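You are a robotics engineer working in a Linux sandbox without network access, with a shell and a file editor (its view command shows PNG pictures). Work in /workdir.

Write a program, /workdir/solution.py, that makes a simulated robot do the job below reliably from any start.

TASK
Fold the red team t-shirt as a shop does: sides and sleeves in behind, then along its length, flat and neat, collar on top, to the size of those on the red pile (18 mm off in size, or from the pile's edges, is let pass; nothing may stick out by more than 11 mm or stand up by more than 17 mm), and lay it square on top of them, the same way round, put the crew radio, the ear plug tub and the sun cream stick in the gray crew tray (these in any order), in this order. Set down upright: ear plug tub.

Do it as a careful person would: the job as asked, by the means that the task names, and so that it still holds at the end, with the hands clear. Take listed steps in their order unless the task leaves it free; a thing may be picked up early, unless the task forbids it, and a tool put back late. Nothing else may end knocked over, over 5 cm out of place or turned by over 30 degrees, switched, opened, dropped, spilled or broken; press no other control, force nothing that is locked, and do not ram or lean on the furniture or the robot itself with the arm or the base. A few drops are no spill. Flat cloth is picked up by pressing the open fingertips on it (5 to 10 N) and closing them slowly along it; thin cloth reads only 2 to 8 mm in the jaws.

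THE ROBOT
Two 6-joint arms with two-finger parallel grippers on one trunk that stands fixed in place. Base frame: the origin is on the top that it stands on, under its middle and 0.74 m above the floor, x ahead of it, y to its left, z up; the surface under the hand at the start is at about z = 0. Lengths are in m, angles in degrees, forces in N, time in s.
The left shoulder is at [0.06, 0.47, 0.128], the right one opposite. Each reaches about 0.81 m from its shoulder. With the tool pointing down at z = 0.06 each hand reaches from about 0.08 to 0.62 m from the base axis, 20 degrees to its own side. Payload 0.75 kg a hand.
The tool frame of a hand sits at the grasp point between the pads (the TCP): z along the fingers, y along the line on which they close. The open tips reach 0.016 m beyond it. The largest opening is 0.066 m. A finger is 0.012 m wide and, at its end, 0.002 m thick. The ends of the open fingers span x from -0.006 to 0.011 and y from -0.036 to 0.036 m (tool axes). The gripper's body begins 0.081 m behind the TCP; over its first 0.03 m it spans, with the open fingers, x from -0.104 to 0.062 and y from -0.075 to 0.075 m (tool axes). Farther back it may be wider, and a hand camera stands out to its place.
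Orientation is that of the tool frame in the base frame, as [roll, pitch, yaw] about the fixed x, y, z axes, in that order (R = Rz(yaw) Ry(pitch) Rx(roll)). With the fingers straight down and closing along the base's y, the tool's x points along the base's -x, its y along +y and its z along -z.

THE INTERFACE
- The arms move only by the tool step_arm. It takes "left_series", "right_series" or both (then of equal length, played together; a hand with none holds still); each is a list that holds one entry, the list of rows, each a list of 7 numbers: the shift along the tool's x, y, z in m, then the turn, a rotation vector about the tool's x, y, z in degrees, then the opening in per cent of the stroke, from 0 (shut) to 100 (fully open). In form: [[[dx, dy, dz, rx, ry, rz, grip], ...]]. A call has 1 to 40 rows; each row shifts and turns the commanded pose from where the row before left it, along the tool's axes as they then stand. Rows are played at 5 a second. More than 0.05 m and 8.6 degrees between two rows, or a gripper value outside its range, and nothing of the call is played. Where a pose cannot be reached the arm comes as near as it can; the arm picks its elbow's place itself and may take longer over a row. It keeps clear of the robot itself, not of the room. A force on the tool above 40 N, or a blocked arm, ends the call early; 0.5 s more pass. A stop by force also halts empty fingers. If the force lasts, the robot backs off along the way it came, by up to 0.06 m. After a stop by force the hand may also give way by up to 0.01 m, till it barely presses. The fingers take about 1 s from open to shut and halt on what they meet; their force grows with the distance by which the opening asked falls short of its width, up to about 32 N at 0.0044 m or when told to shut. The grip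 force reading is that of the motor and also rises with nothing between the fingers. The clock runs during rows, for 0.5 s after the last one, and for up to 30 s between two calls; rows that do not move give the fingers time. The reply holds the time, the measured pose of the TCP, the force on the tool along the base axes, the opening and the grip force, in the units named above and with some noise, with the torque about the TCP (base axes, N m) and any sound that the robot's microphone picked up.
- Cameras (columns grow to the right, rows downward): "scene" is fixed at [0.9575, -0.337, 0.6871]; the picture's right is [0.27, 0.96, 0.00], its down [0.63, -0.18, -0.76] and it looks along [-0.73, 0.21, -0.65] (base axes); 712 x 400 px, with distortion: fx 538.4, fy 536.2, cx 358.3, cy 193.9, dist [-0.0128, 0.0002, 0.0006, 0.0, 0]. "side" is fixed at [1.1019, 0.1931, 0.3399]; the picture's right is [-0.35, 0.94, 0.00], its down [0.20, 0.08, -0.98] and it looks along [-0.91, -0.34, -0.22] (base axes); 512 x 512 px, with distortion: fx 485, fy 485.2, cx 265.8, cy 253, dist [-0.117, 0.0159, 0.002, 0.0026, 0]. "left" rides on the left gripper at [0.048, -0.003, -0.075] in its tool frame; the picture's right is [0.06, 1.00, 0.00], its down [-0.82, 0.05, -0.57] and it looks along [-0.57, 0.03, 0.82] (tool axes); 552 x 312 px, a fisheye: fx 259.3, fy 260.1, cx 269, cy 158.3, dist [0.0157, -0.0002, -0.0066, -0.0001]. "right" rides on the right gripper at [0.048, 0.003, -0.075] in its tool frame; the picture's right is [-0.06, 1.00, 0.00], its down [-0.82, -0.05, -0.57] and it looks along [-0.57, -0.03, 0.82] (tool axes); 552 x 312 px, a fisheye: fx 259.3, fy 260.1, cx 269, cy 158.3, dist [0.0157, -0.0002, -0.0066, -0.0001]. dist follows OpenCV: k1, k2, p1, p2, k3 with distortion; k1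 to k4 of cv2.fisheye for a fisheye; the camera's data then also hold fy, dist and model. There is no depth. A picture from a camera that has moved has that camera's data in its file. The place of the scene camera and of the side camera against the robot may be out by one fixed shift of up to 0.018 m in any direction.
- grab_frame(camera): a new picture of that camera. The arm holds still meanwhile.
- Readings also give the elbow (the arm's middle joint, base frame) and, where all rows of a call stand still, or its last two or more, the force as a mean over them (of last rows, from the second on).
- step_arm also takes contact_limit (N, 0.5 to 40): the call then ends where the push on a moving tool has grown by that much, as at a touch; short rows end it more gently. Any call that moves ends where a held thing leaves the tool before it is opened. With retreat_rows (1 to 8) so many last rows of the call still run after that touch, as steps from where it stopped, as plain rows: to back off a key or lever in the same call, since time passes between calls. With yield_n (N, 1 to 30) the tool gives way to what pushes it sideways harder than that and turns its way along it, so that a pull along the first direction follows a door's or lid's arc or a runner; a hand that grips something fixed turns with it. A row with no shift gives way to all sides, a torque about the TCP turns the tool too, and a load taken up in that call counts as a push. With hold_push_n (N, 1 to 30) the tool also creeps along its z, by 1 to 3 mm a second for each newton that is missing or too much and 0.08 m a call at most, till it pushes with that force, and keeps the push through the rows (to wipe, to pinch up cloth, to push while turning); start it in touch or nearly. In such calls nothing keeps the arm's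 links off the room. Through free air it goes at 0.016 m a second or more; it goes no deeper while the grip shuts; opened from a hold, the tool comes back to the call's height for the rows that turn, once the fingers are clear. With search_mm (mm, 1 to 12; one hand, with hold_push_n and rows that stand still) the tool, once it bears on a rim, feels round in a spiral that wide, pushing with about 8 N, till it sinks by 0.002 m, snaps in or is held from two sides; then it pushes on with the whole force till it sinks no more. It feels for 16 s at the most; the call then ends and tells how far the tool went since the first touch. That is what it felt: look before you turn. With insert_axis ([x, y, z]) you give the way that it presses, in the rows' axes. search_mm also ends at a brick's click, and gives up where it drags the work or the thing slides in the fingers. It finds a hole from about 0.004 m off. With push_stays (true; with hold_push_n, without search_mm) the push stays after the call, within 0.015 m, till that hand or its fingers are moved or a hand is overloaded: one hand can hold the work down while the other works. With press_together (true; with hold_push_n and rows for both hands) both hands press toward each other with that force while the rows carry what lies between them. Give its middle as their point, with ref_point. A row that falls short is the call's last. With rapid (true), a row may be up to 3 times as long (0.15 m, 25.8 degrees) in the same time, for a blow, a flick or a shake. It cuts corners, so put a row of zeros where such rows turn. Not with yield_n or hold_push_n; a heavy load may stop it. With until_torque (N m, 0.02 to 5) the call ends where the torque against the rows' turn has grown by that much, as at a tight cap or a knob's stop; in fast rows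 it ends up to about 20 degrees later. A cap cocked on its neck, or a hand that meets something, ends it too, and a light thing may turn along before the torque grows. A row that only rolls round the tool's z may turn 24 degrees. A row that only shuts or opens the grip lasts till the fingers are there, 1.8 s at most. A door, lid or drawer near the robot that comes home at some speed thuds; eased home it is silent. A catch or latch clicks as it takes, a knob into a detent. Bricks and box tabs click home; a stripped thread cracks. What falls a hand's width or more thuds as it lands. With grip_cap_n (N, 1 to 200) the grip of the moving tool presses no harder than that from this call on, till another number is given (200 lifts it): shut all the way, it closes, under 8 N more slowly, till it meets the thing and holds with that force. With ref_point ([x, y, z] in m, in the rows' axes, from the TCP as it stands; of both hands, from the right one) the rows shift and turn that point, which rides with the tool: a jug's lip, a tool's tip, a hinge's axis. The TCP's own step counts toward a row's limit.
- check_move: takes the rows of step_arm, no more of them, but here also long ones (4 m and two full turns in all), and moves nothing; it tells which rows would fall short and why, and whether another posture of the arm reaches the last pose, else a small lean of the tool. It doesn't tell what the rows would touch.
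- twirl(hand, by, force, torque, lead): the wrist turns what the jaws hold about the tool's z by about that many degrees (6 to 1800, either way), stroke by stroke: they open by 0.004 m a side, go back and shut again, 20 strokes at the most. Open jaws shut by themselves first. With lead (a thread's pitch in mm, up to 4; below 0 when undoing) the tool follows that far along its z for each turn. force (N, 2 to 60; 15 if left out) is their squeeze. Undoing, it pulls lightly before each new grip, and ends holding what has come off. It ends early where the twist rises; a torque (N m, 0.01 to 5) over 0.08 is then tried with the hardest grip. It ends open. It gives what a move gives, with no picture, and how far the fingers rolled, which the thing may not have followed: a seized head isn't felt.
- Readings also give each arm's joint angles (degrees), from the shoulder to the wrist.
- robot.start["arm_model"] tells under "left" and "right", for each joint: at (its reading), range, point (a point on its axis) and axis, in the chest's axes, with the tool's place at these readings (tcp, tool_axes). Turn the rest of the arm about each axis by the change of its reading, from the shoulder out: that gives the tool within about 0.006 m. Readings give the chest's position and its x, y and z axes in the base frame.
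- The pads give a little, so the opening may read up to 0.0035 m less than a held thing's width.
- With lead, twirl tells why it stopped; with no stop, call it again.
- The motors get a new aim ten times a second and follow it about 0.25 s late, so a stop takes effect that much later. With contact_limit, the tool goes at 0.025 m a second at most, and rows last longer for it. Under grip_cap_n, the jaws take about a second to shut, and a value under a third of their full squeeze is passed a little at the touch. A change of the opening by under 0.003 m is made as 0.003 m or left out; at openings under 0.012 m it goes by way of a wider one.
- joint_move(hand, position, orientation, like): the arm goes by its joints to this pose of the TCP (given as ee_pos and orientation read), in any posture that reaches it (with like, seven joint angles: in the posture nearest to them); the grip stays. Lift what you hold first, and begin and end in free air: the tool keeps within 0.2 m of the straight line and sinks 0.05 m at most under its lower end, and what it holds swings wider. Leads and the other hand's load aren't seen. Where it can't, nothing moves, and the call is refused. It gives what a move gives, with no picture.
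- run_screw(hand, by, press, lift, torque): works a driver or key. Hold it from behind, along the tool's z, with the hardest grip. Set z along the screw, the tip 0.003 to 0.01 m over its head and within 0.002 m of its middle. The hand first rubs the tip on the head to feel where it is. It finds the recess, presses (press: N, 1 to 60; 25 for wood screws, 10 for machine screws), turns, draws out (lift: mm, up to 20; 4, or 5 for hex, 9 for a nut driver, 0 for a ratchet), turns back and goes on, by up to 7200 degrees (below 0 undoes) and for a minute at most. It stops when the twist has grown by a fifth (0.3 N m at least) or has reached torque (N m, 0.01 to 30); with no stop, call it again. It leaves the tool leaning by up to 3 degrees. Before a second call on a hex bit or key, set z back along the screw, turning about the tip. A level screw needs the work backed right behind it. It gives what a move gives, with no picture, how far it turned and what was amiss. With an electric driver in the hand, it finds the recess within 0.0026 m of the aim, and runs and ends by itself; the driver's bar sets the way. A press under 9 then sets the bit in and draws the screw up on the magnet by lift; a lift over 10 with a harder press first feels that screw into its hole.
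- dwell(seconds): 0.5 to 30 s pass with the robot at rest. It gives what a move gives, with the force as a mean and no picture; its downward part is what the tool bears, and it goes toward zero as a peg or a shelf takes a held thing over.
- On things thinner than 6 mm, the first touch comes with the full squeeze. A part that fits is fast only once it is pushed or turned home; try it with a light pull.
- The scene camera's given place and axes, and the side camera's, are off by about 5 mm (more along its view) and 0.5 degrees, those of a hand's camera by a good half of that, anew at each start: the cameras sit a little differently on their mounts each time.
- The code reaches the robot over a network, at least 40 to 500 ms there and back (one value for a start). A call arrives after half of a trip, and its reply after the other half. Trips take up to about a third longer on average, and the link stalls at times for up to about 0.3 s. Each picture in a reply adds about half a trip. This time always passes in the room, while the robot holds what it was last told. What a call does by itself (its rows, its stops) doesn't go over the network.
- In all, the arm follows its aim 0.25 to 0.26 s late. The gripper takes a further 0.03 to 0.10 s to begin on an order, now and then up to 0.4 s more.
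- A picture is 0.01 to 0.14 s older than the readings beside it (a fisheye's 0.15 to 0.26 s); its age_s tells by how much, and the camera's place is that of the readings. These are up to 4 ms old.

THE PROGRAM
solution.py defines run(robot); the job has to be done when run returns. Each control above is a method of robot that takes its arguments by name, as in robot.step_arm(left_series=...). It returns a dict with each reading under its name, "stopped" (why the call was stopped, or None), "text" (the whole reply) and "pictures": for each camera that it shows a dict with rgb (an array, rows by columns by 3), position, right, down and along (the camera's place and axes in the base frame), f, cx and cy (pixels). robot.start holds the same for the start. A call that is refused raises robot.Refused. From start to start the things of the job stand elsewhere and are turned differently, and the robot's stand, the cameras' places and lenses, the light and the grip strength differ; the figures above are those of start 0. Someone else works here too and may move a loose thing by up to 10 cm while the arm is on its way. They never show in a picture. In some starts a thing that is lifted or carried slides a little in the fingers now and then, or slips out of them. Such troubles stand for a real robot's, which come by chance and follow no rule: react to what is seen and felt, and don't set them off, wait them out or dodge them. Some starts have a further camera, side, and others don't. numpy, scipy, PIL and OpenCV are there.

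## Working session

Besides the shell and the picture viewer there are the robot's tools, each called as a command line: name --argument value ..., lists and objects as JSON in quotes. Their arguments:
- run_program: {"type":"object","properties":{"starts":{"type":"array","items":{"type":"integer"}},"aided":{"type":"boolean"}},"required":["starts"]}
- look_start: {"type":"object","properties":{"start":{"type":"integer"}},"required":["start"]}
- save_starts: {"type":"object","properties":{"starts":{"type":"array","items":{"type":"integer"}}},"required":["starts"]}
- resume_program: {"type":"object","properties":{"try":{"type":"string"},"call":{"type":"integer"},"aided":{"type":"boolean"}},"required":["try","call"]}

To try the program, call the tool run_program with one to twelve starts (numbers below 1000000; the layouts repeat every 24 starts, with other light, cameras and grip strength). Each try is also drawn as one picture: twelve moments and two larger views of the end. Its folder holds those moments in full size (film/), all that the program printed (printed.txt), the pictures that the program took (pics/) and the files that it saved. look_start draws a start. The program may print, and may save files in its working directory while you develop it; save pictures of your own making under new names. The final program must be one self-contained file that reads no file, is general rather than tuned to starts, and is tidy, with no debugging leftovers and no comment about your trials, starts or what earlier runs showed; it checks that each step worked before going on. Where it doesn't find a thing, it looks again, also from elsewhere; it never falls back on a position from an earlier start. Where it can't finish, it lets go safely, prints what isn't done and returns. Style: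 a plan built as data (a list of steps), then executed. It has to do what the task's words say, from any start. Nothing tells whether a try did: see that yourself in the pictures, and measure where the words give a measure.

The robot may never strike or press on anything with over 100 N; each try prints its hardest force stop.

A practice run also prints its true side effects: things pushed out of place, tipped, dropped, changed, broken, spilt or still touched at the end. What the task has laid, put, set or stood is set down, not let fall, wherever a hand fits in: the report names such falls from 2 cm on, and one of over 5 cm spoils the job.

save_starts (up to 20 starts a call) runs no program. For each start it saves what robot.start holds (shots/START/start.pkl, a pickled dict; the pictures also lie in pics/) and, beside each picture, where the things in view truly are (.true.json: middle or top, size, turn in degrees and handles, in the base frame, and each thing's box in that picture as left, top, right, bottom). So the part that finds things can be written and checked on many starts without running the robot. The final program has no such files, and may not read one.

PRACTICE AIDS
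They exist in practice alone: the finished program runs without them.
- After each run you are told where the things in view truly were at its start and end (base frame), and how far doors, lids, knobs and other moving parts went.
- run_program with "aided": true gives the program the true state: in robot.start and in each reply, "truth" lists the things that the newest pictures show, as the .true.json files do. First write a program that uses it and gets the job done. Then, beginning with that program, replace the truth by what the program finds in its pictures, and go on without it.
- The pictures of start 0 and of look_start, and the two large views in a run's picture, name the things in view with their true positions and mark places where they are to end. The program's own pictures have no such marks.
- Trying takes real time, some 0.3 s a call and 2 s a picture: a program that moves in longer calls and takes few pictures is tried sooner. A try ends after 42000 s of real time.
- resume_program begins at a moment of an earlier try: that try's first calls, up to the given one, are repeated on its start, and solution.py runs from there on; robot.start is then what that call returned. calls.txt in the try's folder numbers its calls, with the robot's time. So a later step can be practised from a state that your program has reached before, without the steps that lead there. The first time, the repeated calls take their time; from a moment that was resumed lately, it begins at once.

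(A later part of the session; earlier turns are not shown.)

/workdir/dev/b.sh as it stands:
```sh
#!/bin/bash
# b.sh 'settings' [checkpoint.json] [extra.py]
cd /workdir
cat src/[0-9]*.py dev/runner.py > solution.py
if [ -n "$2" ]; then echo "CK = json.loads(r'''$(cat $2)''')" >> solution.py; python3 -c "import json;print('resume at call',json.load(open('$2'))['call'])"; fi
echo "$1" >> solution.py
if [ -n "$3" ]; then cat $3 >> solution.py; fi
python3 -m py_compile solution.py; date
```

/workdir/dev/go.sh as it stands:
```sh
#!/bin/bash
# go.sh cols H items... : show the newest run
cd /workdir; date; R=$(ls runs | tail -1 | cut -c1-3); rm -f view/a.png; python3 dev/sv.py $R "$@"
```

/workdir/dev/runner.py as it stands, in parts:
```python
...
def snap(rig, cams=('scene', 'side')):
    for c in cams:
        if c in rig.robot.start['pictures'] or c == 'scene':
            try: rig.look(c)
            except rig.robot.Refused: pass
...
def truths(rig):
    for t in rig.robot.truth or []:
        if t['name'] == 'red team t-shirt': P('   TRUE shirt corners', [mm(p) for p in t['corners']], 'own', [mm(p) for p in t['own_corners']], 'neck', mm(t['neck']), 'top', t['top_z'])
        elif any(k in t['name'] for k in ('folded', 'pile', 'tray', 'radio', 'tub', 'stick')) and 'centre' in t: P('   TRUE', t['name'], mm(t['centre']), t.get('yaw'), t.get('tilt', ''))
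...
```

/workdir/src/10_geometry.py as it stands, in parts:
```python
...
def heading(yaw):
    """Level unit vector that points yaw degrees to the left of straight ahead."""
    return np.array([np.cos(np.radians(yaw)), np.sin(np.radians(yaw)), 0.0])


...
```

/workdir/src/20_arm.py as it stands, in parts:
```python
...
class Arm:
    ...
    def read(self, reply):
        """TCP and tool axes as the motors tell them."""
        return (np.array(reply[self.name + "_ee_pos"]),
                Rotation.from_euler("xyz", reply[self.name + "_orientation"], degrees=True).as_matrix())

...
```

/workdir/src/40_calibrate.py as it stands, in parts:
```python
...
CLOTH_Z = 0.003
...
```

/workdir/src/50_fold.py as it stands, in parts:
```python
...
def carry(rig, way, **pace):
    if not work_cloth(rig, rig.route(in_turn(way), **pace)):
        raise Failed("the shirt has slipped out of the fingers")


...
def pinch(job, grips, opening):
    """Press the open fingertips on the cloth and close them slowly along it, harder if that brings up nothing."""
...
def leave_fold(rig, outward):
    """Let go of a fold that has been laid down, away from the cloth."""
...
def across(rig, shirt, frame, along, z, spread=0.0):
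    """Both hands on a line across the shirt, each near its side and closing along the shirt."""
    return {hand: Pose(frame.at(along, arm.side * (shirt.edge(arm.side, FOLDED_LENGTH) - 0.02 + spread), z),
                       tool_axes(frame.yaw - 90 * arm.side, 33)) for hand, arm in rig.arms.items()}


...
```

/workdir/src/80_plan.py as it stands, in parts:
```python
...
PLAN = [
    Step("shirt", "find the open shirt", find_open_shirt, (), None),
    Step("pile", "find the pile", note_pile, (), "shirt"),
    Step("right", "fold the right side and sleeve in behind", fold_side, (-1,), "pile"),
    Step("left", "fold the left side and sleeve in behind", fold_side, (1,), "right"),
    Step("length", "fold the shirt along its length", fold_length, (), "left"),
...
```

View /workdir/view/a.png

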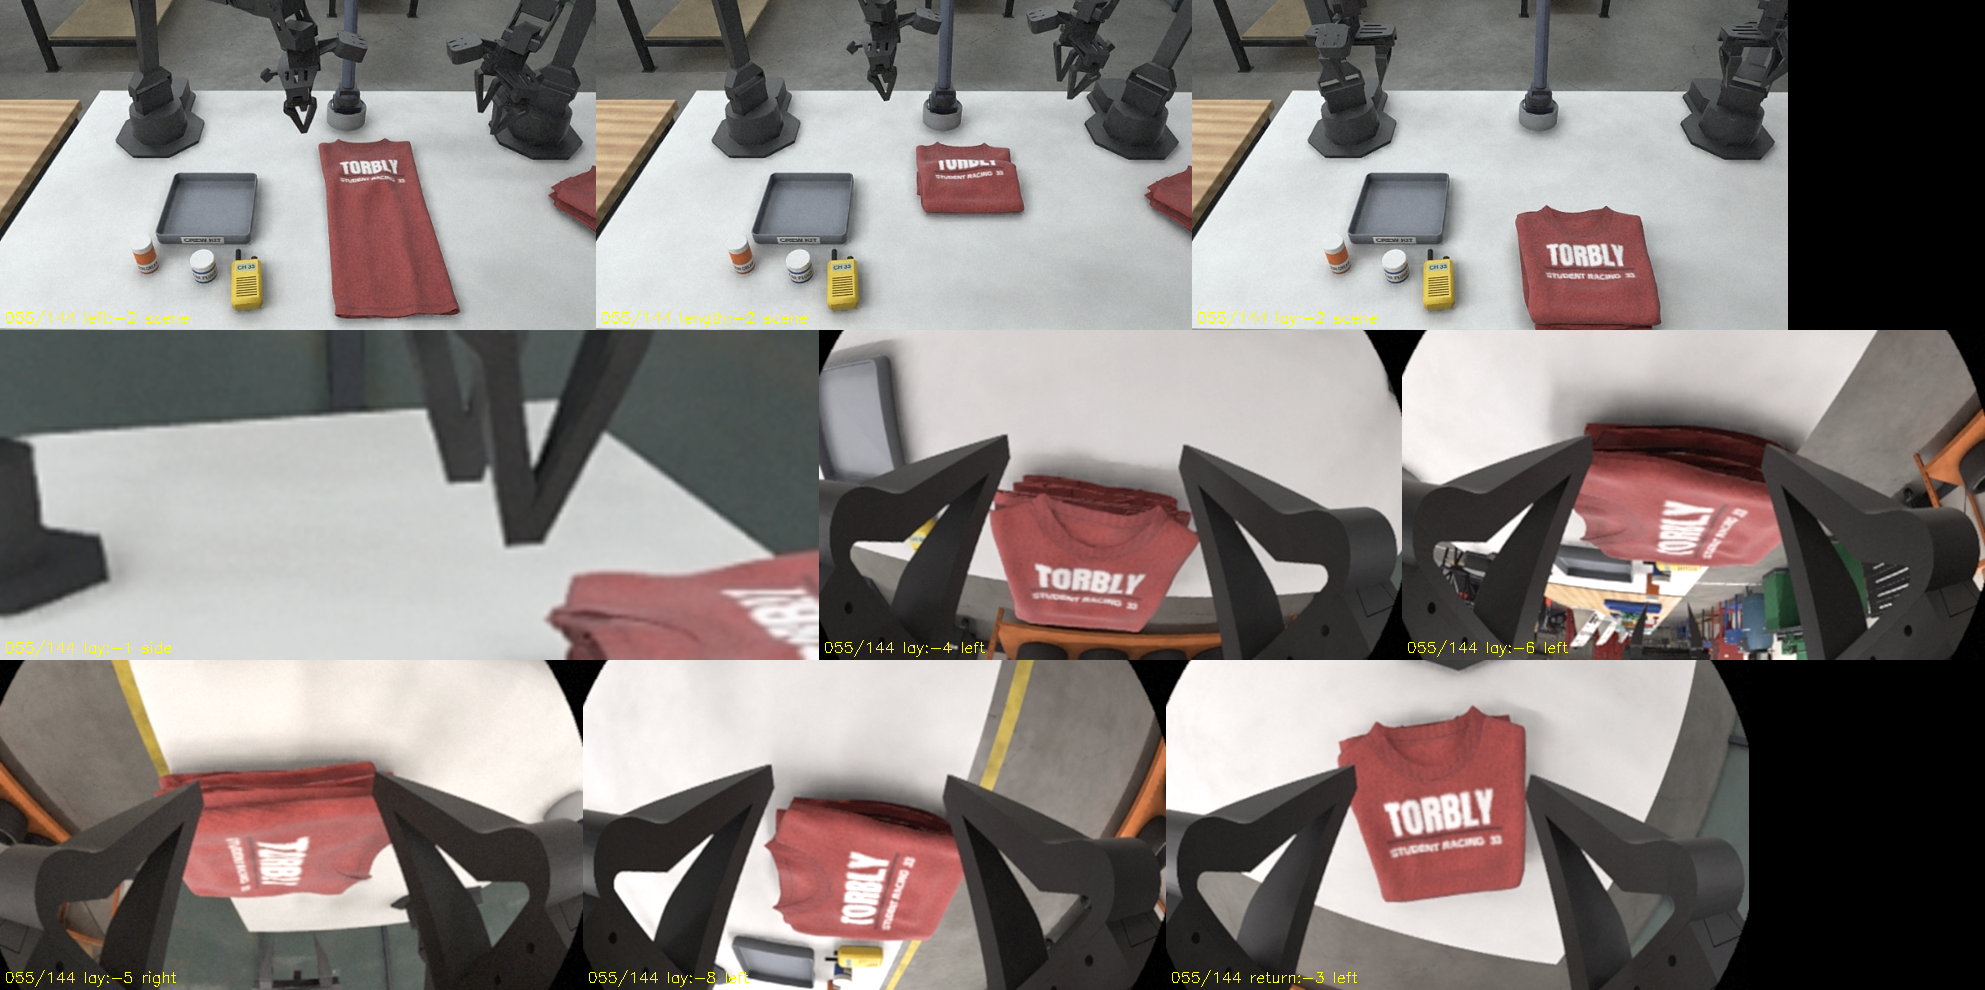

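View /workdir/runs/055_start144/film.png

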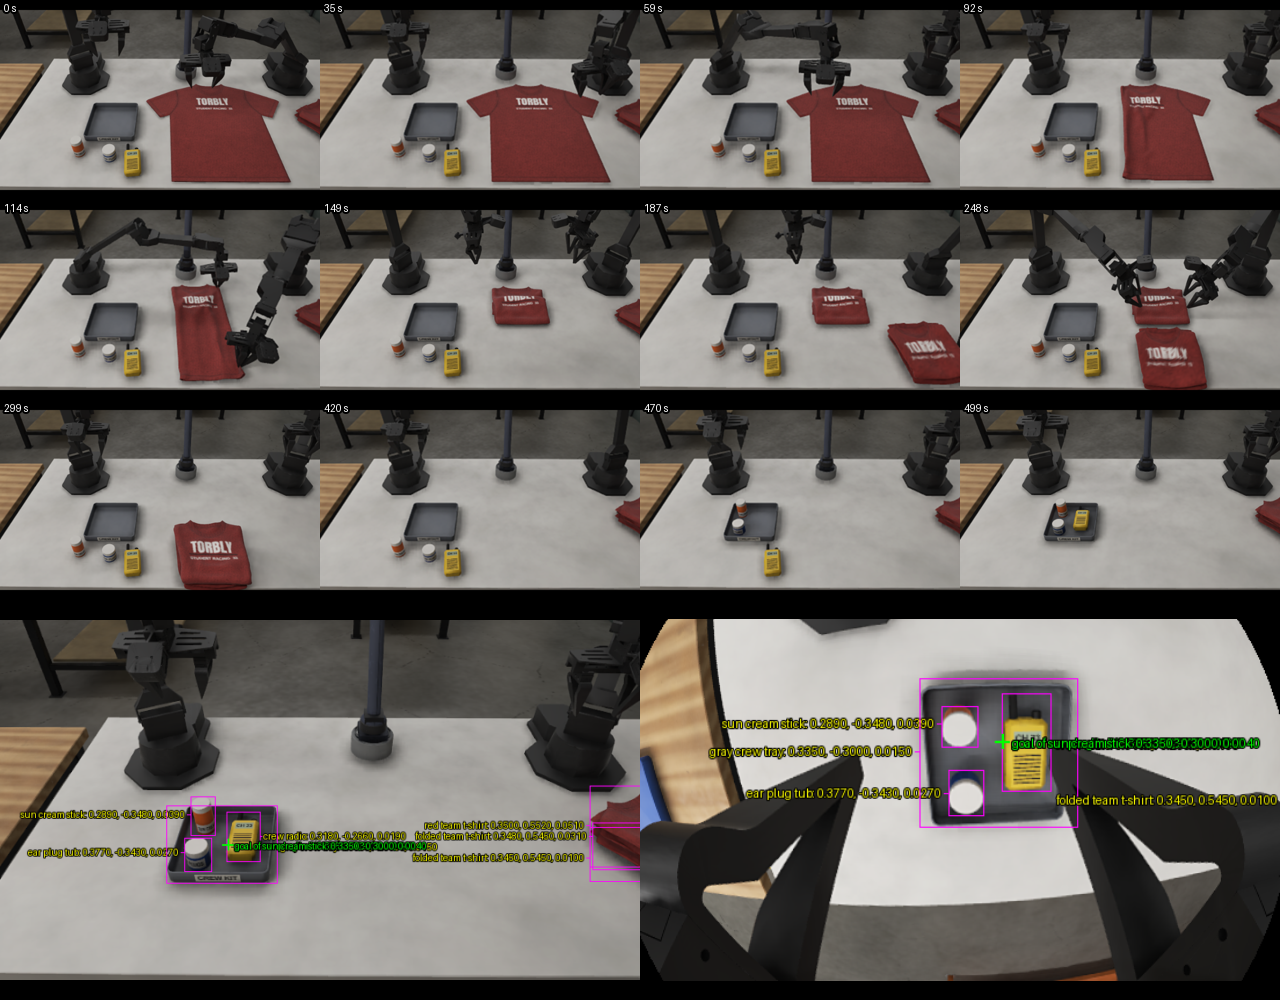

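```bash
cd /workdir; cat > dev/ev.py <<'EOF'
import sys, re, glob, json, numpy as np
def ev(d):
    L = open(d + '/log.txt').read().split('\n'); step = None; out = {}; order = []; shirt = None; piles = []; first = None
    for l in L:
        m = re.match(r'== (\w+) t=(\d+) real=(\d+) call=(\d+)', l)
        if m: step = m[1]; order.append(step); out[step] = dict(call=m[4], real=int(m[3]), w=[], n=0, fit=None, x=[]); continue
        if not step: continue
        o = out[step]
        if l.startswith('   work_cloth'): o['w'].append('/'.join(re.findall(r' w([\d.]+)', l)))
        if l.startswith('   push_pile'): o['n'] += .5
        if l.startswith(('   shirt fit', '   open shirt')): o['fit'] = re.sub(r'\s*\[view.*', '', l[13:].strip())
        if l.startswith('   pile guess'): o['fit'] = re.sub(r'\s*\[view.*', '', l[l.index('fit'):]); first = first or o['fit']
        if l.startswith(('   STOP', 'Not done', '   REFUSED', '   SOUND', '   sides')): o['x'].append(l.strip()[:110])
        if 'LYING' in l: o['x'].append(l.strip())
        if l.startswith('   TRUE shirt'):
            m = re.match(r'   TRUE shirt corners (.*) own (.*) neck (.*) top (.*)', l); shirt = [json.loads(x) for x in m.groups()]; o['shirt'] = shirt
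        if l.startswith('   TRUE folded'):
            m = re.match(r'.*(\[.*\]) (\S+)', l); o.setdefault('piles', []).append((json.loads(m[1]), float(m[2])))
    print('#####', d.split('/')[-1], 'real', out[order[-1]]['real'], 'home', first)
    for s in order:
        o = out[s]
        if s in ('stick', 'tub', 'radio', 'tray', 'end', 'pile') and not o['x']: continue
        w = [k for i, k in enumerate(o['w']) if i == 0 or k != o['w'][i - 1]]
        print(f" {s}@{o['call']}", o['fit'] or '', 'w', ' '.join(w), f"pushes {o['n']:.0f}" if o['n'] else '', f"top {o['shirt'][3]}" if 'shirt' in o else '')
        for x in o['x']: print('     !', x)
        if s in ('fetch', 'return') and 'piles' in o: print('     true piles', o['piles'])
    for s in ('return', 'lay'):
        o = out.get(s, {})
        P = o.get('piles') or (s == 'lay' and out.get('fetch', {}).get('piles'))
        if 'shirt' in o and P:
            c, yaw = max(P, key=lambda p: p[0][2]); a = np.radians(yaw - 90); R = np.array([[np.cos(a), -np.sin(a)], [np.sin(a), np.cos(a)]])
            f = lambda p: np.round((np.array(p)[..., :2] - c[:2]) @ R).astype(int).tolist()
            print(f'   on pile ({s}): corners', f(o['shirt'][0]), 'own', f(o['shirt'][1]), 'z', [p[2] for p in o['shirt'][1]], 'neck', f(o['shirt'][2])); break
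for a in sys.argv[1:] or [sorted(glob.glob('/workdir/runs/*'))[-1].split('/')[-1][:3]]:
    for d in sorted(glob.glob(f'/workdir/runs/{a}*')): ev(d)
EOF
python3 dev/ev.py 054 055; cat dev/sv.py | head -60
```

```text
##### 054_start128 real 1270 home fit (354,473,-20.9) misfit 0.9 seen 0.95
 fetch@92 fit (490,26,-0.5) misfit 2.2 seen 0.82 w  pushes 7 top 0.043
     true piles [([497, 29, 31], 91.0), ([498, 34, 10], 90.0)]
 lay@132 (356,30,0.4) len 246 skew 3 -1:[110, 111, 92] 1:[115, 100, 98] misfit 1.7 seen 0.83 w 6.2/5.2  top 0.07
 return@166 (218,525,-18.9) len 247 skew 3 -1:[110, 104, 101] 1:[109, 107, 100] misfit 0.4 seen 0.88 w  pushes 8 top 0.07
     true piles [([346, 486, 31], 72.0), ([347, 486, 10], 69.0)]
   on pile (return): corners [[-97, 119], [-115, -99], [113, -106], [125, 105]] own [[-113, -44], [-102, 54], [-38, -44], [-18, 42]] z [52, 51, 54, 50] neck [-108, 1]
##### 055_start144 real 1242 home fit (344,545,27.9) misfit 0.6 seen 0.97
 shirt@0 (80,101,-0.1) len 504 skew 0 w   
 right@48 (77,-17,0.8) len 504 skew -3 -1:[104, 93, 94] misfit 0.9 seen 0.85 w 3.5/3.0  top 0.022
 left@63 (84,37,1.2) len 494 skew -2 -1:[111, 103, 104] 1:[111, 103, 104] misfit 1.0 seen 0.99 w 3.0/3.2  top 0.021
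 length@78 (99,39,0.1) len 239 skew -1 -1:[108, 111, 100] 1:[107, 114, 98] misfit 1.2 seen 0.94 w 7.4/6.1 7.4/6.2  top 0.042
 fetch@92 fit (497,40,-0.9) misfit 2.0 seen 0.73 w  pushes 7 top 0.042
     true piles [([496, 40, 31], 91.0), ([494, 45, 10], 91.0)]
 lay@132 (365,34,4.8) len 238 skew 9 -1:[108, 109, 88] 1:[113, 99, 93] misfit 1.7 seen 0.85 w 18.4/17.6 6.6/5.0 6.6/4.8  top 0.068
     ! STOP 141 step_arm stopped in row 7 (right hand): the held thing left the tool; the commanded pose is now the m
 return@169 (230,492,27.2) len 242 skew 1 -1:[111, 104, 97] 1:[111, 104, 96] misfit 0.7 seen 0.89 w  pushes 8 top 0.069
     true piles [([348, 545, 31], 118.0), ([345, 545, 10], 118.0)]
   on pile (return): corners [[116, 106], [-111, 108], [-115, -107], [114, -94]] own [[-115, -41], [-108, 33], [-37, -35], [-41, 47]] z [52, 56, 54, 51] neck [-110, 8]
import sys, glob, pickle, cv2, numpy as np, os
sys.path.insert(0,'dev'); from cam import *
# sv.py run cols H item...   item = [run/]tag:index[,index..][:o[:z]] (o = ortho)   env B, CR
run,cols,H=sys.argv[1],int(sys.argv[2]),int(sys.argv[3])
B=[float(x) for x in os.environ.get('B','0.05,0.68,-0.25,0.35').split(',')]
CR=os.environ.get('CR')
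ims=[]
for it in sys.argv[4:]:
    r=run
    if '/' in it: r,it=it.split('/')
    d=sorted(glob.glob(f'runs/{r}*') or glob.glob(f'runs/{run[:3]}_start{r}'))[0]
    p=it.split(":")
    if not os.path.exists(f"{d}/{p[0]}.pkl"): continue
    vs=pickle.load(open(f'{d}/{p[0]}.pkl','rb'))
    for i in (range(len(vs)) if len(p)<2 or p[1]=='' else [int(x) for x in p[1].split(',')]):
        if i>=len(vs) or i<-len(vs): continue
        c=vs[i]; im=c['rgb']
        if len(p)>2: im=ortho(c,im,*B,z=float(p[3]) if len(p)>3 else 0.004,res=(B[1]-B[0])/H)
        elif CR and c['name'] in ('scene','side'):
            P=project(c,[[x,y,z] for x in B[:2] for y in B[2:] for z in (0,float(CR))]); lo=np.maximum(P.min(0),0).astype(int); hi=P.max(0).astype(int)
            im=im[lo[1]:hi[1],lo[0]:hi[0]]
        im=cv2.resize(im,(int(im.shape[1]*H/im.shape[0]),H),interpolation=cv2.INTER_CUBIC)
        im=np.clip(255*(im/255.)**0.8*(1.15 if im.mean()<110 else 1.0),0,255).astype(np.uint8)[:,:,::-1].copy()
        cv2.putText(im,f'{d[5:].replace("_start","/")} {p[0]}:{i} {c["name"]}',(4,H-8),0,0.5,(0,255,255),1); ims.append(im)
rows=[np.hstack(ims[i:i+cols]) for i in range(0,len(ims),cols)]
W=max(r.shape[1] for r in rows)
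cv2.imwrite('view/a.png',np.vstack([np.pad(r,((0,0),(0,W-r.shape[1]),(0,0))) for r in rows]))
```

run_program --starts '[133,146]' --aided true

```text
start 133: the program ran to its end; ended at 447 s after 252 calls; force stops 0; side effects: none; picture: runs/056_start133/film.png
truly, at the start (base frame, m): red team t-shirt middle [0.371, 0.05, 0.002], its own corners (two of the hem, then the upper outer ends) [[0.631, -0.132, 0.002], [0.631, 0.232, 0.003], [0.244, 0.324, 0.003], [0.244, -0.224, 0.003]], the middle of its top edge [0.147, 0.05, 0.002], 100% lying open; crew radio middle [0.547, -0.202, 0.015], turned 97.0 degrees; gray crew tray top [0.385, -0.35, 0.004], turned 90.0 degrees; ear plug tub middle [0.565, -0.281, 0.023], turned 67.0 degrees; sun cream stick middle [0.557, -0.417, 0.035], turned 105.0 degrees; gray crew tray middle [0.385, -0.35, 0.015], turned 90.0 degrees
truly, at the end (base frame, m): red team t-shirt middle [0.466, 0.427, 0.05], its own corners (two of the hem, then the upper outer ends) [[0.358, 0.394, 0.034], [0.361, 0.47, 0.03], [0.416, 0.376, 0.058], [0.419, 0.465, 0.05]], the middle of its top edge [0.354, 0.414, 0.025], 28% lying open; crew radio middle [0.368, -0.318, 0.019], turned 90.0 degrees; gray crew tray top [0.385, -0.35, 0.004], turned 90.0 degrees; ear plug tub middle [0.425, -0.393, 0.027], turned 57.0 degrees; sun cream stick middle [0.337, -0.397, 0.039], turned 115.0 degrees; gray crew tray middle [0.385, -0.35, 0.015], turned 90.0 degrees; folded team t-shirt middle [0.468, 0.425, 0.01], turned 85.0 degrees; folded team t-shirt middle [0.495, 0.418, 0.031], turned 83.0 degrees
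   STOP 132 step_arm stopped in row 7 (right hand): the held thing left the tool; the commanded pose is now the measured one | time_s: 223.0 left_ee_pos: [0.3248, 0.1226, 0.0282] left_orientation: [-179.9, 35.7, 89.7] left_ft_force: [0.7, 0.1, 3.3] left_wrist_torque: [0.02, 0.11, -0.1] left_width: 0.0178 left_grip_force: 2.9 left_joint angles: [41.0, 15.7, 0.0, 118.9, 54.7, 32.8, -93.3] left_elbow: [0.1641, 0.3792, 0.4011] 
== end t=446 real=2373 call=252

start 146: the program ran to its end; ended at 465 s after 250 calls; force stops 0; side effects: none; picture: runs/056_start146/film.png
truly, at the start (base frame, m): red team t-shirt middle [0.321, 0.0, 0.002], its own corners (two of the hem, then the upper outer ends) [[0.581, -0.182, 0.002], [0.581, 0.182, 0.003], [0.194, 0.274, 0.003], [0.194, -0.274, 0.003]], the middle of its top edge [0.097, 0.0, 0.002], 100% lying open; crew radio middle [0.384, -0.236, 0.015], turned 80.0 degrees; gray crew tray top [0.335, -0.4, 0.004], turned 90.0 degrees; ear plug tub middle [0.477, -0.397, 0.023], turned 66.0 degrees; sun cream stick middle [0.53, -0.316, 0.035], turned 85.0 degrees; folded team t-shirt middle [0.406, 0.4, 0.031], turned 89.0 degrees; folded team t-shirt middle [0.409, 0.398, 0.01], turned 87.0 degrees; gray crew tray middle [0.335, -0.4, 0.015], turned 90.0 degrees
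truly, at the end (base frame, m): red team t-shirt middle [0.433, 0.4, 0.05], its own corners (two of the hem, then the upper outer ends) [[0.315, 0.336, 0.042], [0.315, 0.446, 0.042], [0.382, 0.382, 0.054], [0.401, 0.423, 0.047]], the middle of its top edge [0.317, 0.394, 0.042], 30% lying open; crew radio middle [0.321, -0.372, 0.019], turned 90.0 degrees; gray crew tray top [0.335, -0.4, 0.004], turned 90.0 degrees; ear plug tub middle [0.376, -0.445, 0.027], turned 107.0 degrees; sun cream stick middle [0.288, -0.451, 0.039], turned 96.0 degrees; folded team t-shirt middle [0.394, 0.39, 0.01], turned 93.0 degrees; gray crew tray middle [0.335, -0.4, 0.015], turned 90.0 degrees; folded team t-shirt middle [0.446, 0.392, 0.031], turned 89.0 degrees
== end t=463 real=2417 call=250
```

```bash
cd /workdir; python3 dev/ev.py
```

```text
##### 056_start133 real 2373 home fit (486,424,-3.7) misfit 0.7 seen 0.96
 shirt@0 (136,50,-0.3) len 504 skew 0 w   
 right@48 (72,-14,0.1) len 503 skew -2 -1:[107, 96, 92] misfit 0.8 seen 0.84 w 3.4/3.4 3.4/3.2 3.4/3.0  top 0.022
 left@69 (80,39,0.3) len 492 skew -2 -1:[110, 104, 103] 1:[111, 101, 104] misfit 1.1 seen 0.96 w 3.0/3.8  top 0.022
 length@84 (90,39,0.4) len 247 skew 3 -1:[107, 103, 102] 1:[102, 114, 97] misfit 1.4 seen 0.94 w 7.5/7.0 7.4/7.0  top 0.04
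 fetch@98 fit (498,39,1.3) misfit 1.7 seen 0.89 w  pushes 4 top 0.04
     true piles [([489, 41, 31], 93.0), ([492, 45, 10], 91.0)]
 lay@123 (367,26,5.5) len 245 skew 10 -1:[107, 108, 87] 1:[108, 106, 89] misfit 1.6 seen 0.83 w 17.8/17.3 7.0/6.6 7.2/6.6  top 0.069
     ! STOP 132 step_arm stopped in row 7 (right hand): the held thing left the tool; the commanded pose is now the m
 return@160 (341,424,0.2) len 250 skew 12 -1:[109, 102, 99] 1:[109, 102, 99] misfit 1.1 seen 0.84 w  pushes 6 top 0.069
     true piles [([468, 425, 10], 85.0), ([495, 418, 31], 83.0)]
   on pile (return): corners [[65, 120], [-159, 86], [-120, -121], [98, -81]] own [[-133, -41], [-139, 35], [-73, -51], [-81, 37]] z [34, 30, 58, 50] neck [-139, -21]
##### 056_start146 real 2417 home fit (408,400,-0.8) misfit 0.8 seen 0.95
 shirt@0 (82,1,0.1) len 504 skew 0 w   
 right@48 (77,-64,0.6) len 502 skew 0 -1:[102, 96, 94] misfit 0.7 seen 0.79 w 3.5/3.0  top 0.02
 left@63 (81,24,-0.1) len 493 skew -3 -1:[116, 110, 109] 1:[116, 110, 108] misfit 1.3 seen 0.96 w 3.0/3.2 3.0/3.0  top 0.022
 length@78 (94,20,0.7) len 243 skew 1 -1:[113, 113, 106] 1:[113, 113, 106] misfit 1.1 seen 0.99 w 6.5/6.2  top 0.042
 fetch@92 fit (494,25,0.7) misfit 2.0 seen 0.82 w  pushes 5 top 0.042
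     true piles [([491, 25, 31], 92.0), ([489, 28, 10], 91.0)]
 lay@122 (362,18,3.5) len 249 skew 3 -1:[108, 114, 87] 1:[114, 103, 93] misfit 1.9 seen 0.72 w 6.5/6.7  top 0.07
 return@156 (277,400,0.0) len 263 skew -2 -1:[104, 115, 100] 1:[107, 109, 103] misfit 0.9 seen 0.74 w  pushes 7 top 0.068
     true piles [([394, 390, 10], 93.0), ([446, 392, 31], 89.0)]
   on pile (return): corners [[88, 117], [-128, 113], [-128, -110], [100, -98]] own [[-130, -58], [-132, 52], [-64, -11], [-46, 30]] z [42, 42, 54, 47] neck [-129, 0]
```

```bash
cd /workdir; for s in 133 146; do sed -n '/== lay/,/== stick/p' runs/056_start$s/log.txt | grep -v "TRUE \(crew\|ear\|sun\|gray\)\|shirt guess" | cut -c1-180; done; CR=0.09 B=0.3,0.65,-0.15,0.55 dev/go.sh 4 300 133/lay:-2,-4,-6,-5 133/return:0,2,-3,-2 146/lay:-2,-4,-6,-5 146/return:0,3,-3,-2
```

```text
== lay t=211 real=1170 call=123
   shirt fit   (90,38,0.5) len 247 skew 3 -1:[107, 103, 102] 1:[101, 115, 96] misfit 1.6 seen 0.96 [view 1]
   match (100,35,0.5) 0.68
   pinch #131 t=220.0 l [326, 116, 31] e[3, 0, 2] F[2, 0, 2] w39.8 | r [324, -42, 30] e[0, -1, 1] F[0, 0, 3] w40.0
   STOP 132 step_arm stopped in row 7 (right hand): the held thing left the tool; the commanded pose is now the measured one | time_s: 223.0 left_ee_pos: [0.3248, 0.1226, 0.0282] l
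   work_cloth #132 t=223.0 l [325, 109, 12] e[0, 0, 0] F[1, 0, 3] w17.8 | r [325, -36, 12] e[0, 0, 0] F[-1, -2, 4] w17.3
   work_cloth #133 t=225.3 l [323, 116, 14] e[0, -1, -1] F[1, -1, -2] w7.0 | r [324, -41, 15] e[0, 1, 0] F[0, 2, -4] w6.6
   work_cloth #134 t=230.2 l [595, 118, 56] e[-3, -1, -4] F[-12, 5, 3] w7.2 | r [597, -39, 60] e[-5, 4, 0] F[-12, -7, 1] w6.6
   shirt fit   (367,26,5.5) len 245 skew 10 -1:[107, 108, 87] 1:[108, 106, 89] misfit 1.6 seen 0.83 [view 6]
   TRUE shirt corners [[602, 146, 46], [379, 142, 50], [396, -76, 48], [614, -57, 51]] own [[389, 3, 36], [387, 86, 31], [447, -5, 58], [448, 77, 49]] neck [382, 32, 29] top 0.069
== return t=269 real=1615 call=160
   push_pile #162 t=274.3 r [521, -78, 40] e[-2, 0, 1] F[1, 1, 2] w65.9
   push_pile #163 t=277.9 r [516, 30, 13] e[8, -7, 4] F[6, 0, 9] w65.9
   shirt fit   (353,124,5.6) len 245 skew 6 -1:[111, 101, 85] 1:[107, 110, 81] misfit 0.9 seen 0.76 [view 0]
   push_pile #169 t=292.3 r [495, 17, 44] e[1, -1, 5] F[-2, -2, 1] w65.9
   push_pile #170 t=294.1 r [487, 61, 8] e[1, -3, -1] F[-5, -5, 3] w65.9
   shirt fit   (350,151,10.7) len 246 skew 9 -1:[110, 103, 92] 1:[109, 105, 91] misfit 0.9 seen 0.75 [view 1]
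   push_pile #176 t=308.6 r [459, 47, 40] e[-1, 1, 1] F[2, 0, 2] w65.9
   push_pile #177 t=310.7 r [449, 90, 9] e[3, -2, 0] F[1, 0, 3] w65.9
   shirt fit   (342,208,0.0) len 246 skew 4 -1:[112, 99, 83] 1:[107, 109, 78] misfit 1.0 seen 0.77 [view 2]
   push_pile #182 t=323.8 l [473, 86, 44] e[1, -2, 5] F[0, 0, 2] w65.9
   push_pile #183 t=327.3 l [464, 149, 11] e[-2, -4, 2] F[-9, 8, -1] w65.9
   shirt fit   (336,256,2.9) len 246 skew 6 -1:[110, 99, 82] 1:[105, 109, 77] misfit 0.9 seen 0.81 [view 3]
   push_pile #187 t=338.8 l [458, 141, 41] e[-1, 0, 2] F[-11, 10, 0] w65.9
   push_pile #188 t=344.3 l [462, 322, 10] e[-1, -4, 1] F[9, -6, -2] w65.9
   shirt fit   (340,431,1.3) len 249 skew 11 -1:[108, 101, 99] 1:[108, 102, 99] misfit 1.2 seen 0.81 [view 4]
   push_pile #192 t=354.3 l [506, 551, 41] e[-1, -1, 2] F[1, 1, 2] w65.9
   push_pile #193 t=357.7 l [509, 523, 10] e[-2, 5, 1] F[-9, 0, 3] w65.9
   shirt fit   (341,424,0.2) len 250 skew 12 -1:[109, 102, 99] 1:[109, 102, 99] misfit 1.1 seen 0.84 [view 5]
   TRUE shirt corners [[574, 529, 55], [348, 523, 42], [361, 313, 48], [582, 326, 48]] own [[358, 394, 34], [361, 470, 30], [416, 376, 58], [419, 465, 50]] neck [354, 414, 25] top 
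   TRUE folded team t-shirt [468, 425, 10] 85.0 0
   TRUE folded team t-shirt [495, 418, 31] 83.0 0
== stick t=365 real=2269 call=199
== lay t=218 real=1048 call=122
   shirt fit   (94,20,0.5) len 242 skew 1 -1:[113, 113, 106] 1:[113, 113, 105] misfit 1.2 seen 0.99 [view 1]
   match (100,35,0.5) 0.65
   pinch #130 t=228.2 l [322, 111, 26] e[0, 3, -3] F[1, 0, 2] w40.0 | r [320, -66, 32] e[-3, -3, 3] F[1, 0, 4] w39.7
   work_cloth #131 t=232.4 l [321, 108, 16] e[-1, 0, 1] F[2, -4, -3] w6.5 | r [321, -63, 18] e[-3, 0, 3] F[1, 0, -5] w6.7
   work_cloth #132 t=237.5 l [595, 114, 61] e[0, 0, 1] F[-13, 4, -1] w6.5 | r [594, -57, 62] e[-4, 4, 2] F[1, 2, 3] w6.7
   shirt fit   (362,18,3.5) len 249 skew 3 -1:[108, 114, 87] 1:[114, 103, 93] misfit 1.9 seen 0.72 [view 6]
   TRUE shirt corners [[612, 134, 42], [395, 134, 25], [413, -99, 45], [611, -83, 61]] own [[392, -38, 34], [394, 70, 35], [452, 7, 55], [476, 50, 47]] neck [390, 20, 33] top 0.07
== return t=276 real=1489 call=156
   push_pile #158 t=282.1 r [515, -92, 41] e[-3, 0, 2] F[1, 1, 2] w65.6
   push_pile #159 t=286.1 r [510, 37, 16] e[9, -5, 7] F[-1, -3, 3] w65.6
   shirt fit   (352,136,2.3) len 249 skew -5 -1:[114, 108, 90] 1:[110, 115, 86] misfit 0.7 seen 0.71 [view 0]
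   push_pile #165 t=300.7 r [486, 25, 37] e[-2, 4, -2] F[-2, -2, 2] w65.6
   push_pile #166 t=302.9 r [487, 75, 15] e[7, -4, 6] F[2, -1, 5] w65.6
   shirt fit   (354,177,2.4) len 249 skew -4 -1:[114, 108, 91] 1:[110, 115, 88] misfit 0.8 seen 0.70 [view 1]
   push_pile #172 t=317.8 r [469, 60, 42] e[-2, -1, 3] F[1, 0, 3] w65.6
   push_pile #173 t=319.8 r [468, 96, 12] e[2, -2, 3] F[0, -1, 4] w65.6
   shirt fit   (352,207,0.3) len 248 skew -4 -1:[113, 108, 93] 1:[110, 115, 90] misfit 0.8 seen 0.70 [view 2]
   push_pile #178 t=333.3 l [465, 88, 37] e[1, 2, -2] F[1, -1, 2] w65.9
   push_pile #179 t=336.8 l [452, 159, 6] e[-4, -1, -3] F[11, -13, -2] w65.9
   shirt fit   (352,288,-5.6) len 247 skew -5 -1:[115, 106, 94] 1:[110, 116, 89] misfit 0.8 seen 0.66 [view 3]
   push_pile #183 t=348.5 l [509, 158, 37] e[2, 2, -2] F[-10, 9, 0] w65.9
   push_pile #184 t=352.0 l [487, 319, 7] e[-2, -2, -2] F[9, -6, -4] w65.9
   shirt fit   (330,409,9.7) len 249 skew 9 -1:[113, 111, 102] 1:[111, 114, 101] misfit 0.7 seen 0.62 [view 4]
   push_pile #188 t=361.5 l [604, 449, 40] e[0, 3, 1] F[6, 0, 6] w65.9
   push_pile #189 t=365.1 l [551, 438, 18] e[4, 11, 9] F[-2, 2, 9] w65.9
   shirt fit   (280,421,3.7) len 264 skew 0 -1:[104, 116, 100] 1:[107, 111, 103] misfit 1.0 seen 0.69 [view 5]
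   push_pile #193 t=373.9 l [455, 552, 37] e[-2, 3, -2] F[0, 1, 2] w65.9
   push_pile #194 t=377.6 l [457, 499, 6] e[-3, 4, -3] F[7, 4, -2] w65.9
   shirt fit   (277,400,0.0) len 263 skew -2 -1:[104, 115, 100] 1:[107, 109, 103] misfit 0.9 seen 0.74 [view 6]
   TRUE shirt corners [[536, 507, 45], [320, 507, 21], [316, 284, 33], [544, 292, 55]] own [[315, 336, 42], [315, 446, 42], [382, 382, 54], [401, 423, 47]] neck [317, 394, 42] top 
   TRUE folded team t-shirt [394, 390, 10] 93.0 0
   TRUE folded team t-shirt [446, 392, 31] 89.0 0
== stick t=385 real=2316 call=200
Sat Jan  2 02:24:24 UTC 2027
```

View /workdir/view/a.png

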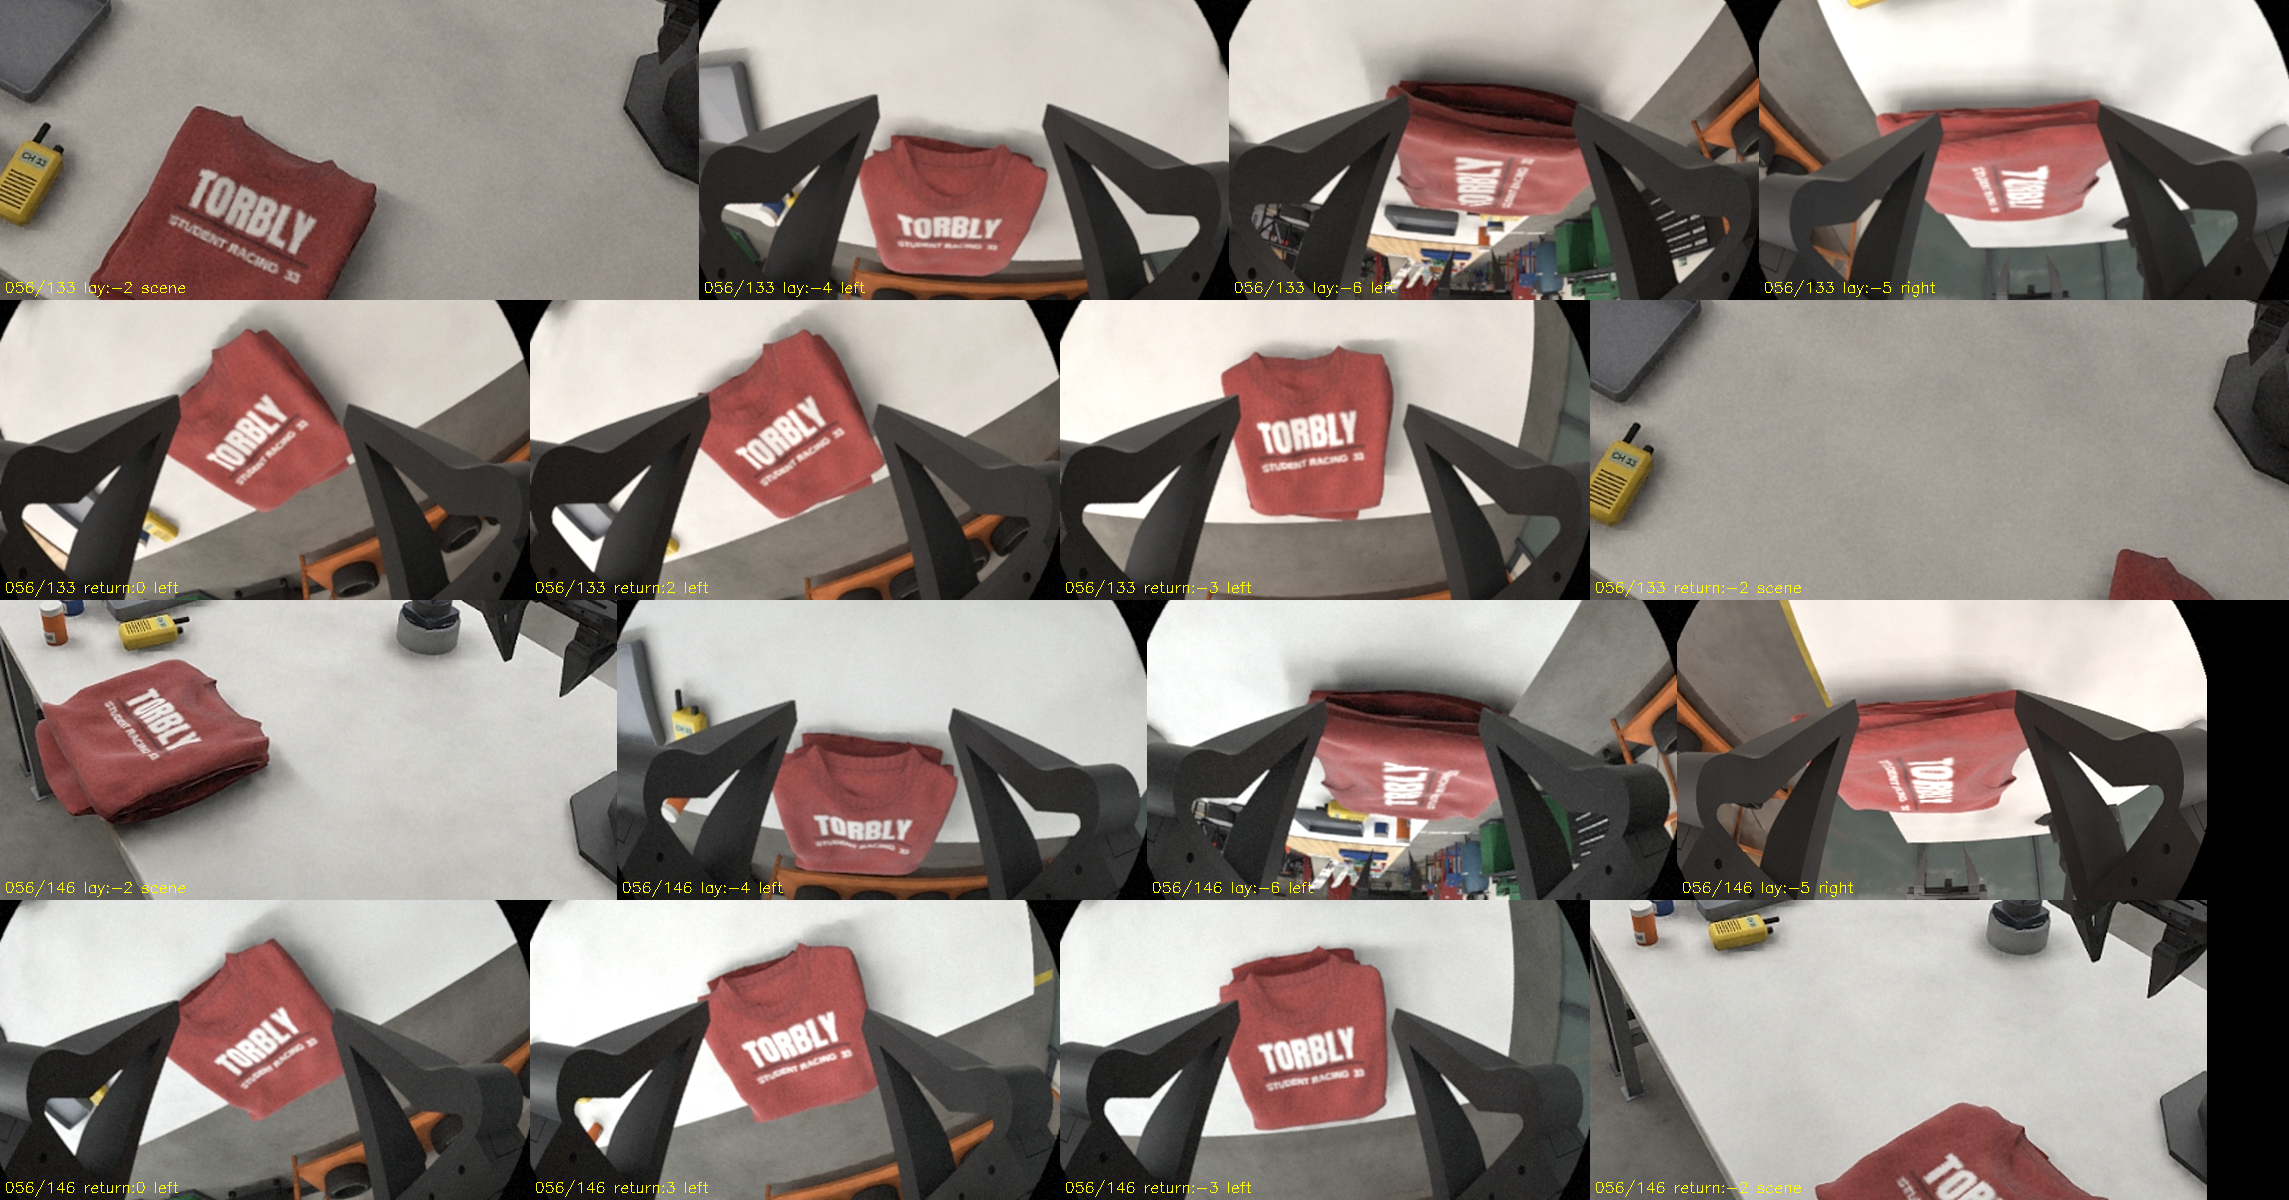

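```bash
cd /workdir; cat > dev/x_lay.py <<'EOF'
def lay_stages(job):
    rig, pile = job.rig, job.pile
    shirt = job.shirt
    g = across(rig, shirt, shirt.frame, shirt.length - 0.014, CLOTH_Z + 0.004)
    pinch(job, g, 0.04)
    VIEWS.clear()
    for along, z in STROKE_X:
        carry(rig, [across(rig, shirt, pile, along, z, 0.002)], speed=0.12)
        P('  at', along, z); snap(rig); truths(rig)
    leave_fold(rig, heading(pile.yaw))
PLAN[6] = PLAN[6]._replace(action=lay_stages)
EOF
dev/b.sh "STOP='lay'; SIDES=(); STROKE_X=[(-0.145, 0.06), (-0.125, 0.11), (-0.08, 0.13), (-0.04,0.135), (0.0, 0.14), (0.03,0.143), (0.055, 0.145), (0.085, 0.11), (0.102, 0.06)]" runs/056_start146/ck_fetch.json dev/x_lay.py
```

```text
resume at call 122
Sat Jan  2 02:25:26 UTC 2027
```

resume_program --try "056_start146" --call 122 --aided true

```text
start 146: the program ran to its end; ended at 255 s after 37 calls; force stops 0; side effects: te pile was pushed out of place; picture: runs/057_start146/film.png
truly, at the start (base frame, m): red team t-shirt middle [0.321, 0.0, 0.002], its own corners (two of the hem, then the upper outer ends) [[0.581, -0.182, 0.002], [0.581, 0.182, 0.003], [0.194, 0.274, 0.003], [0.194, -0.274, 0.003]], the middle of its top edge [0.097, 0.0, 0.002], 100% lying open; crew radio middle [0.384, -0.236, 0.015], turned 80.0 degrees; gray crew tray top [0.335, -0.4, 0.004], turned 90.0 degrees; ear plug tub middle [0.477, -0.397, 0.023], turned 66.0 degrees; sun cream stick middle [0.53, -0.316, 0.035], turned 85.0 degrees; folded team t-shirt middle [0.406, 0.4, 0.031], turned 89.0 degrees; folded team t-shirt middle [0.409, 0.398, 0.01], turned 87.0 degrees; gray crew tray middle [0.335, -0.4, 0.015], turned 90.0 degrees
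truly, at the end (base frame, m): red team t-shirt middle [0.506, 0.026, 0.05], its own corners (two of the hem, then the upper outer ends) [[0.391, -0.039, 0.038], [0.391, 0.07, 0.037], [0.448, 0.014, 0.052], [0.474, 0.05, 0.047]], the middle of its top edge [0.39, 0.025, 0.039], 30% lying open; crew radio middle [0.384, -0.236, 0.015], turned 80.0 degrees; gray crew tray top [0.335, -0.4, 0.004], turned 90.0 degrees; ear plug tub middle [0.477, -0.397, 0.023], turned 66.0 degrees; sun cream stick middle [0.53, -0.316, 0.035], turned 85.0 degrees; gray crew tray middle [0.335, -0.4, 0.015], turned 90.0 degrees
== end t=254 real=1002 call=159
```

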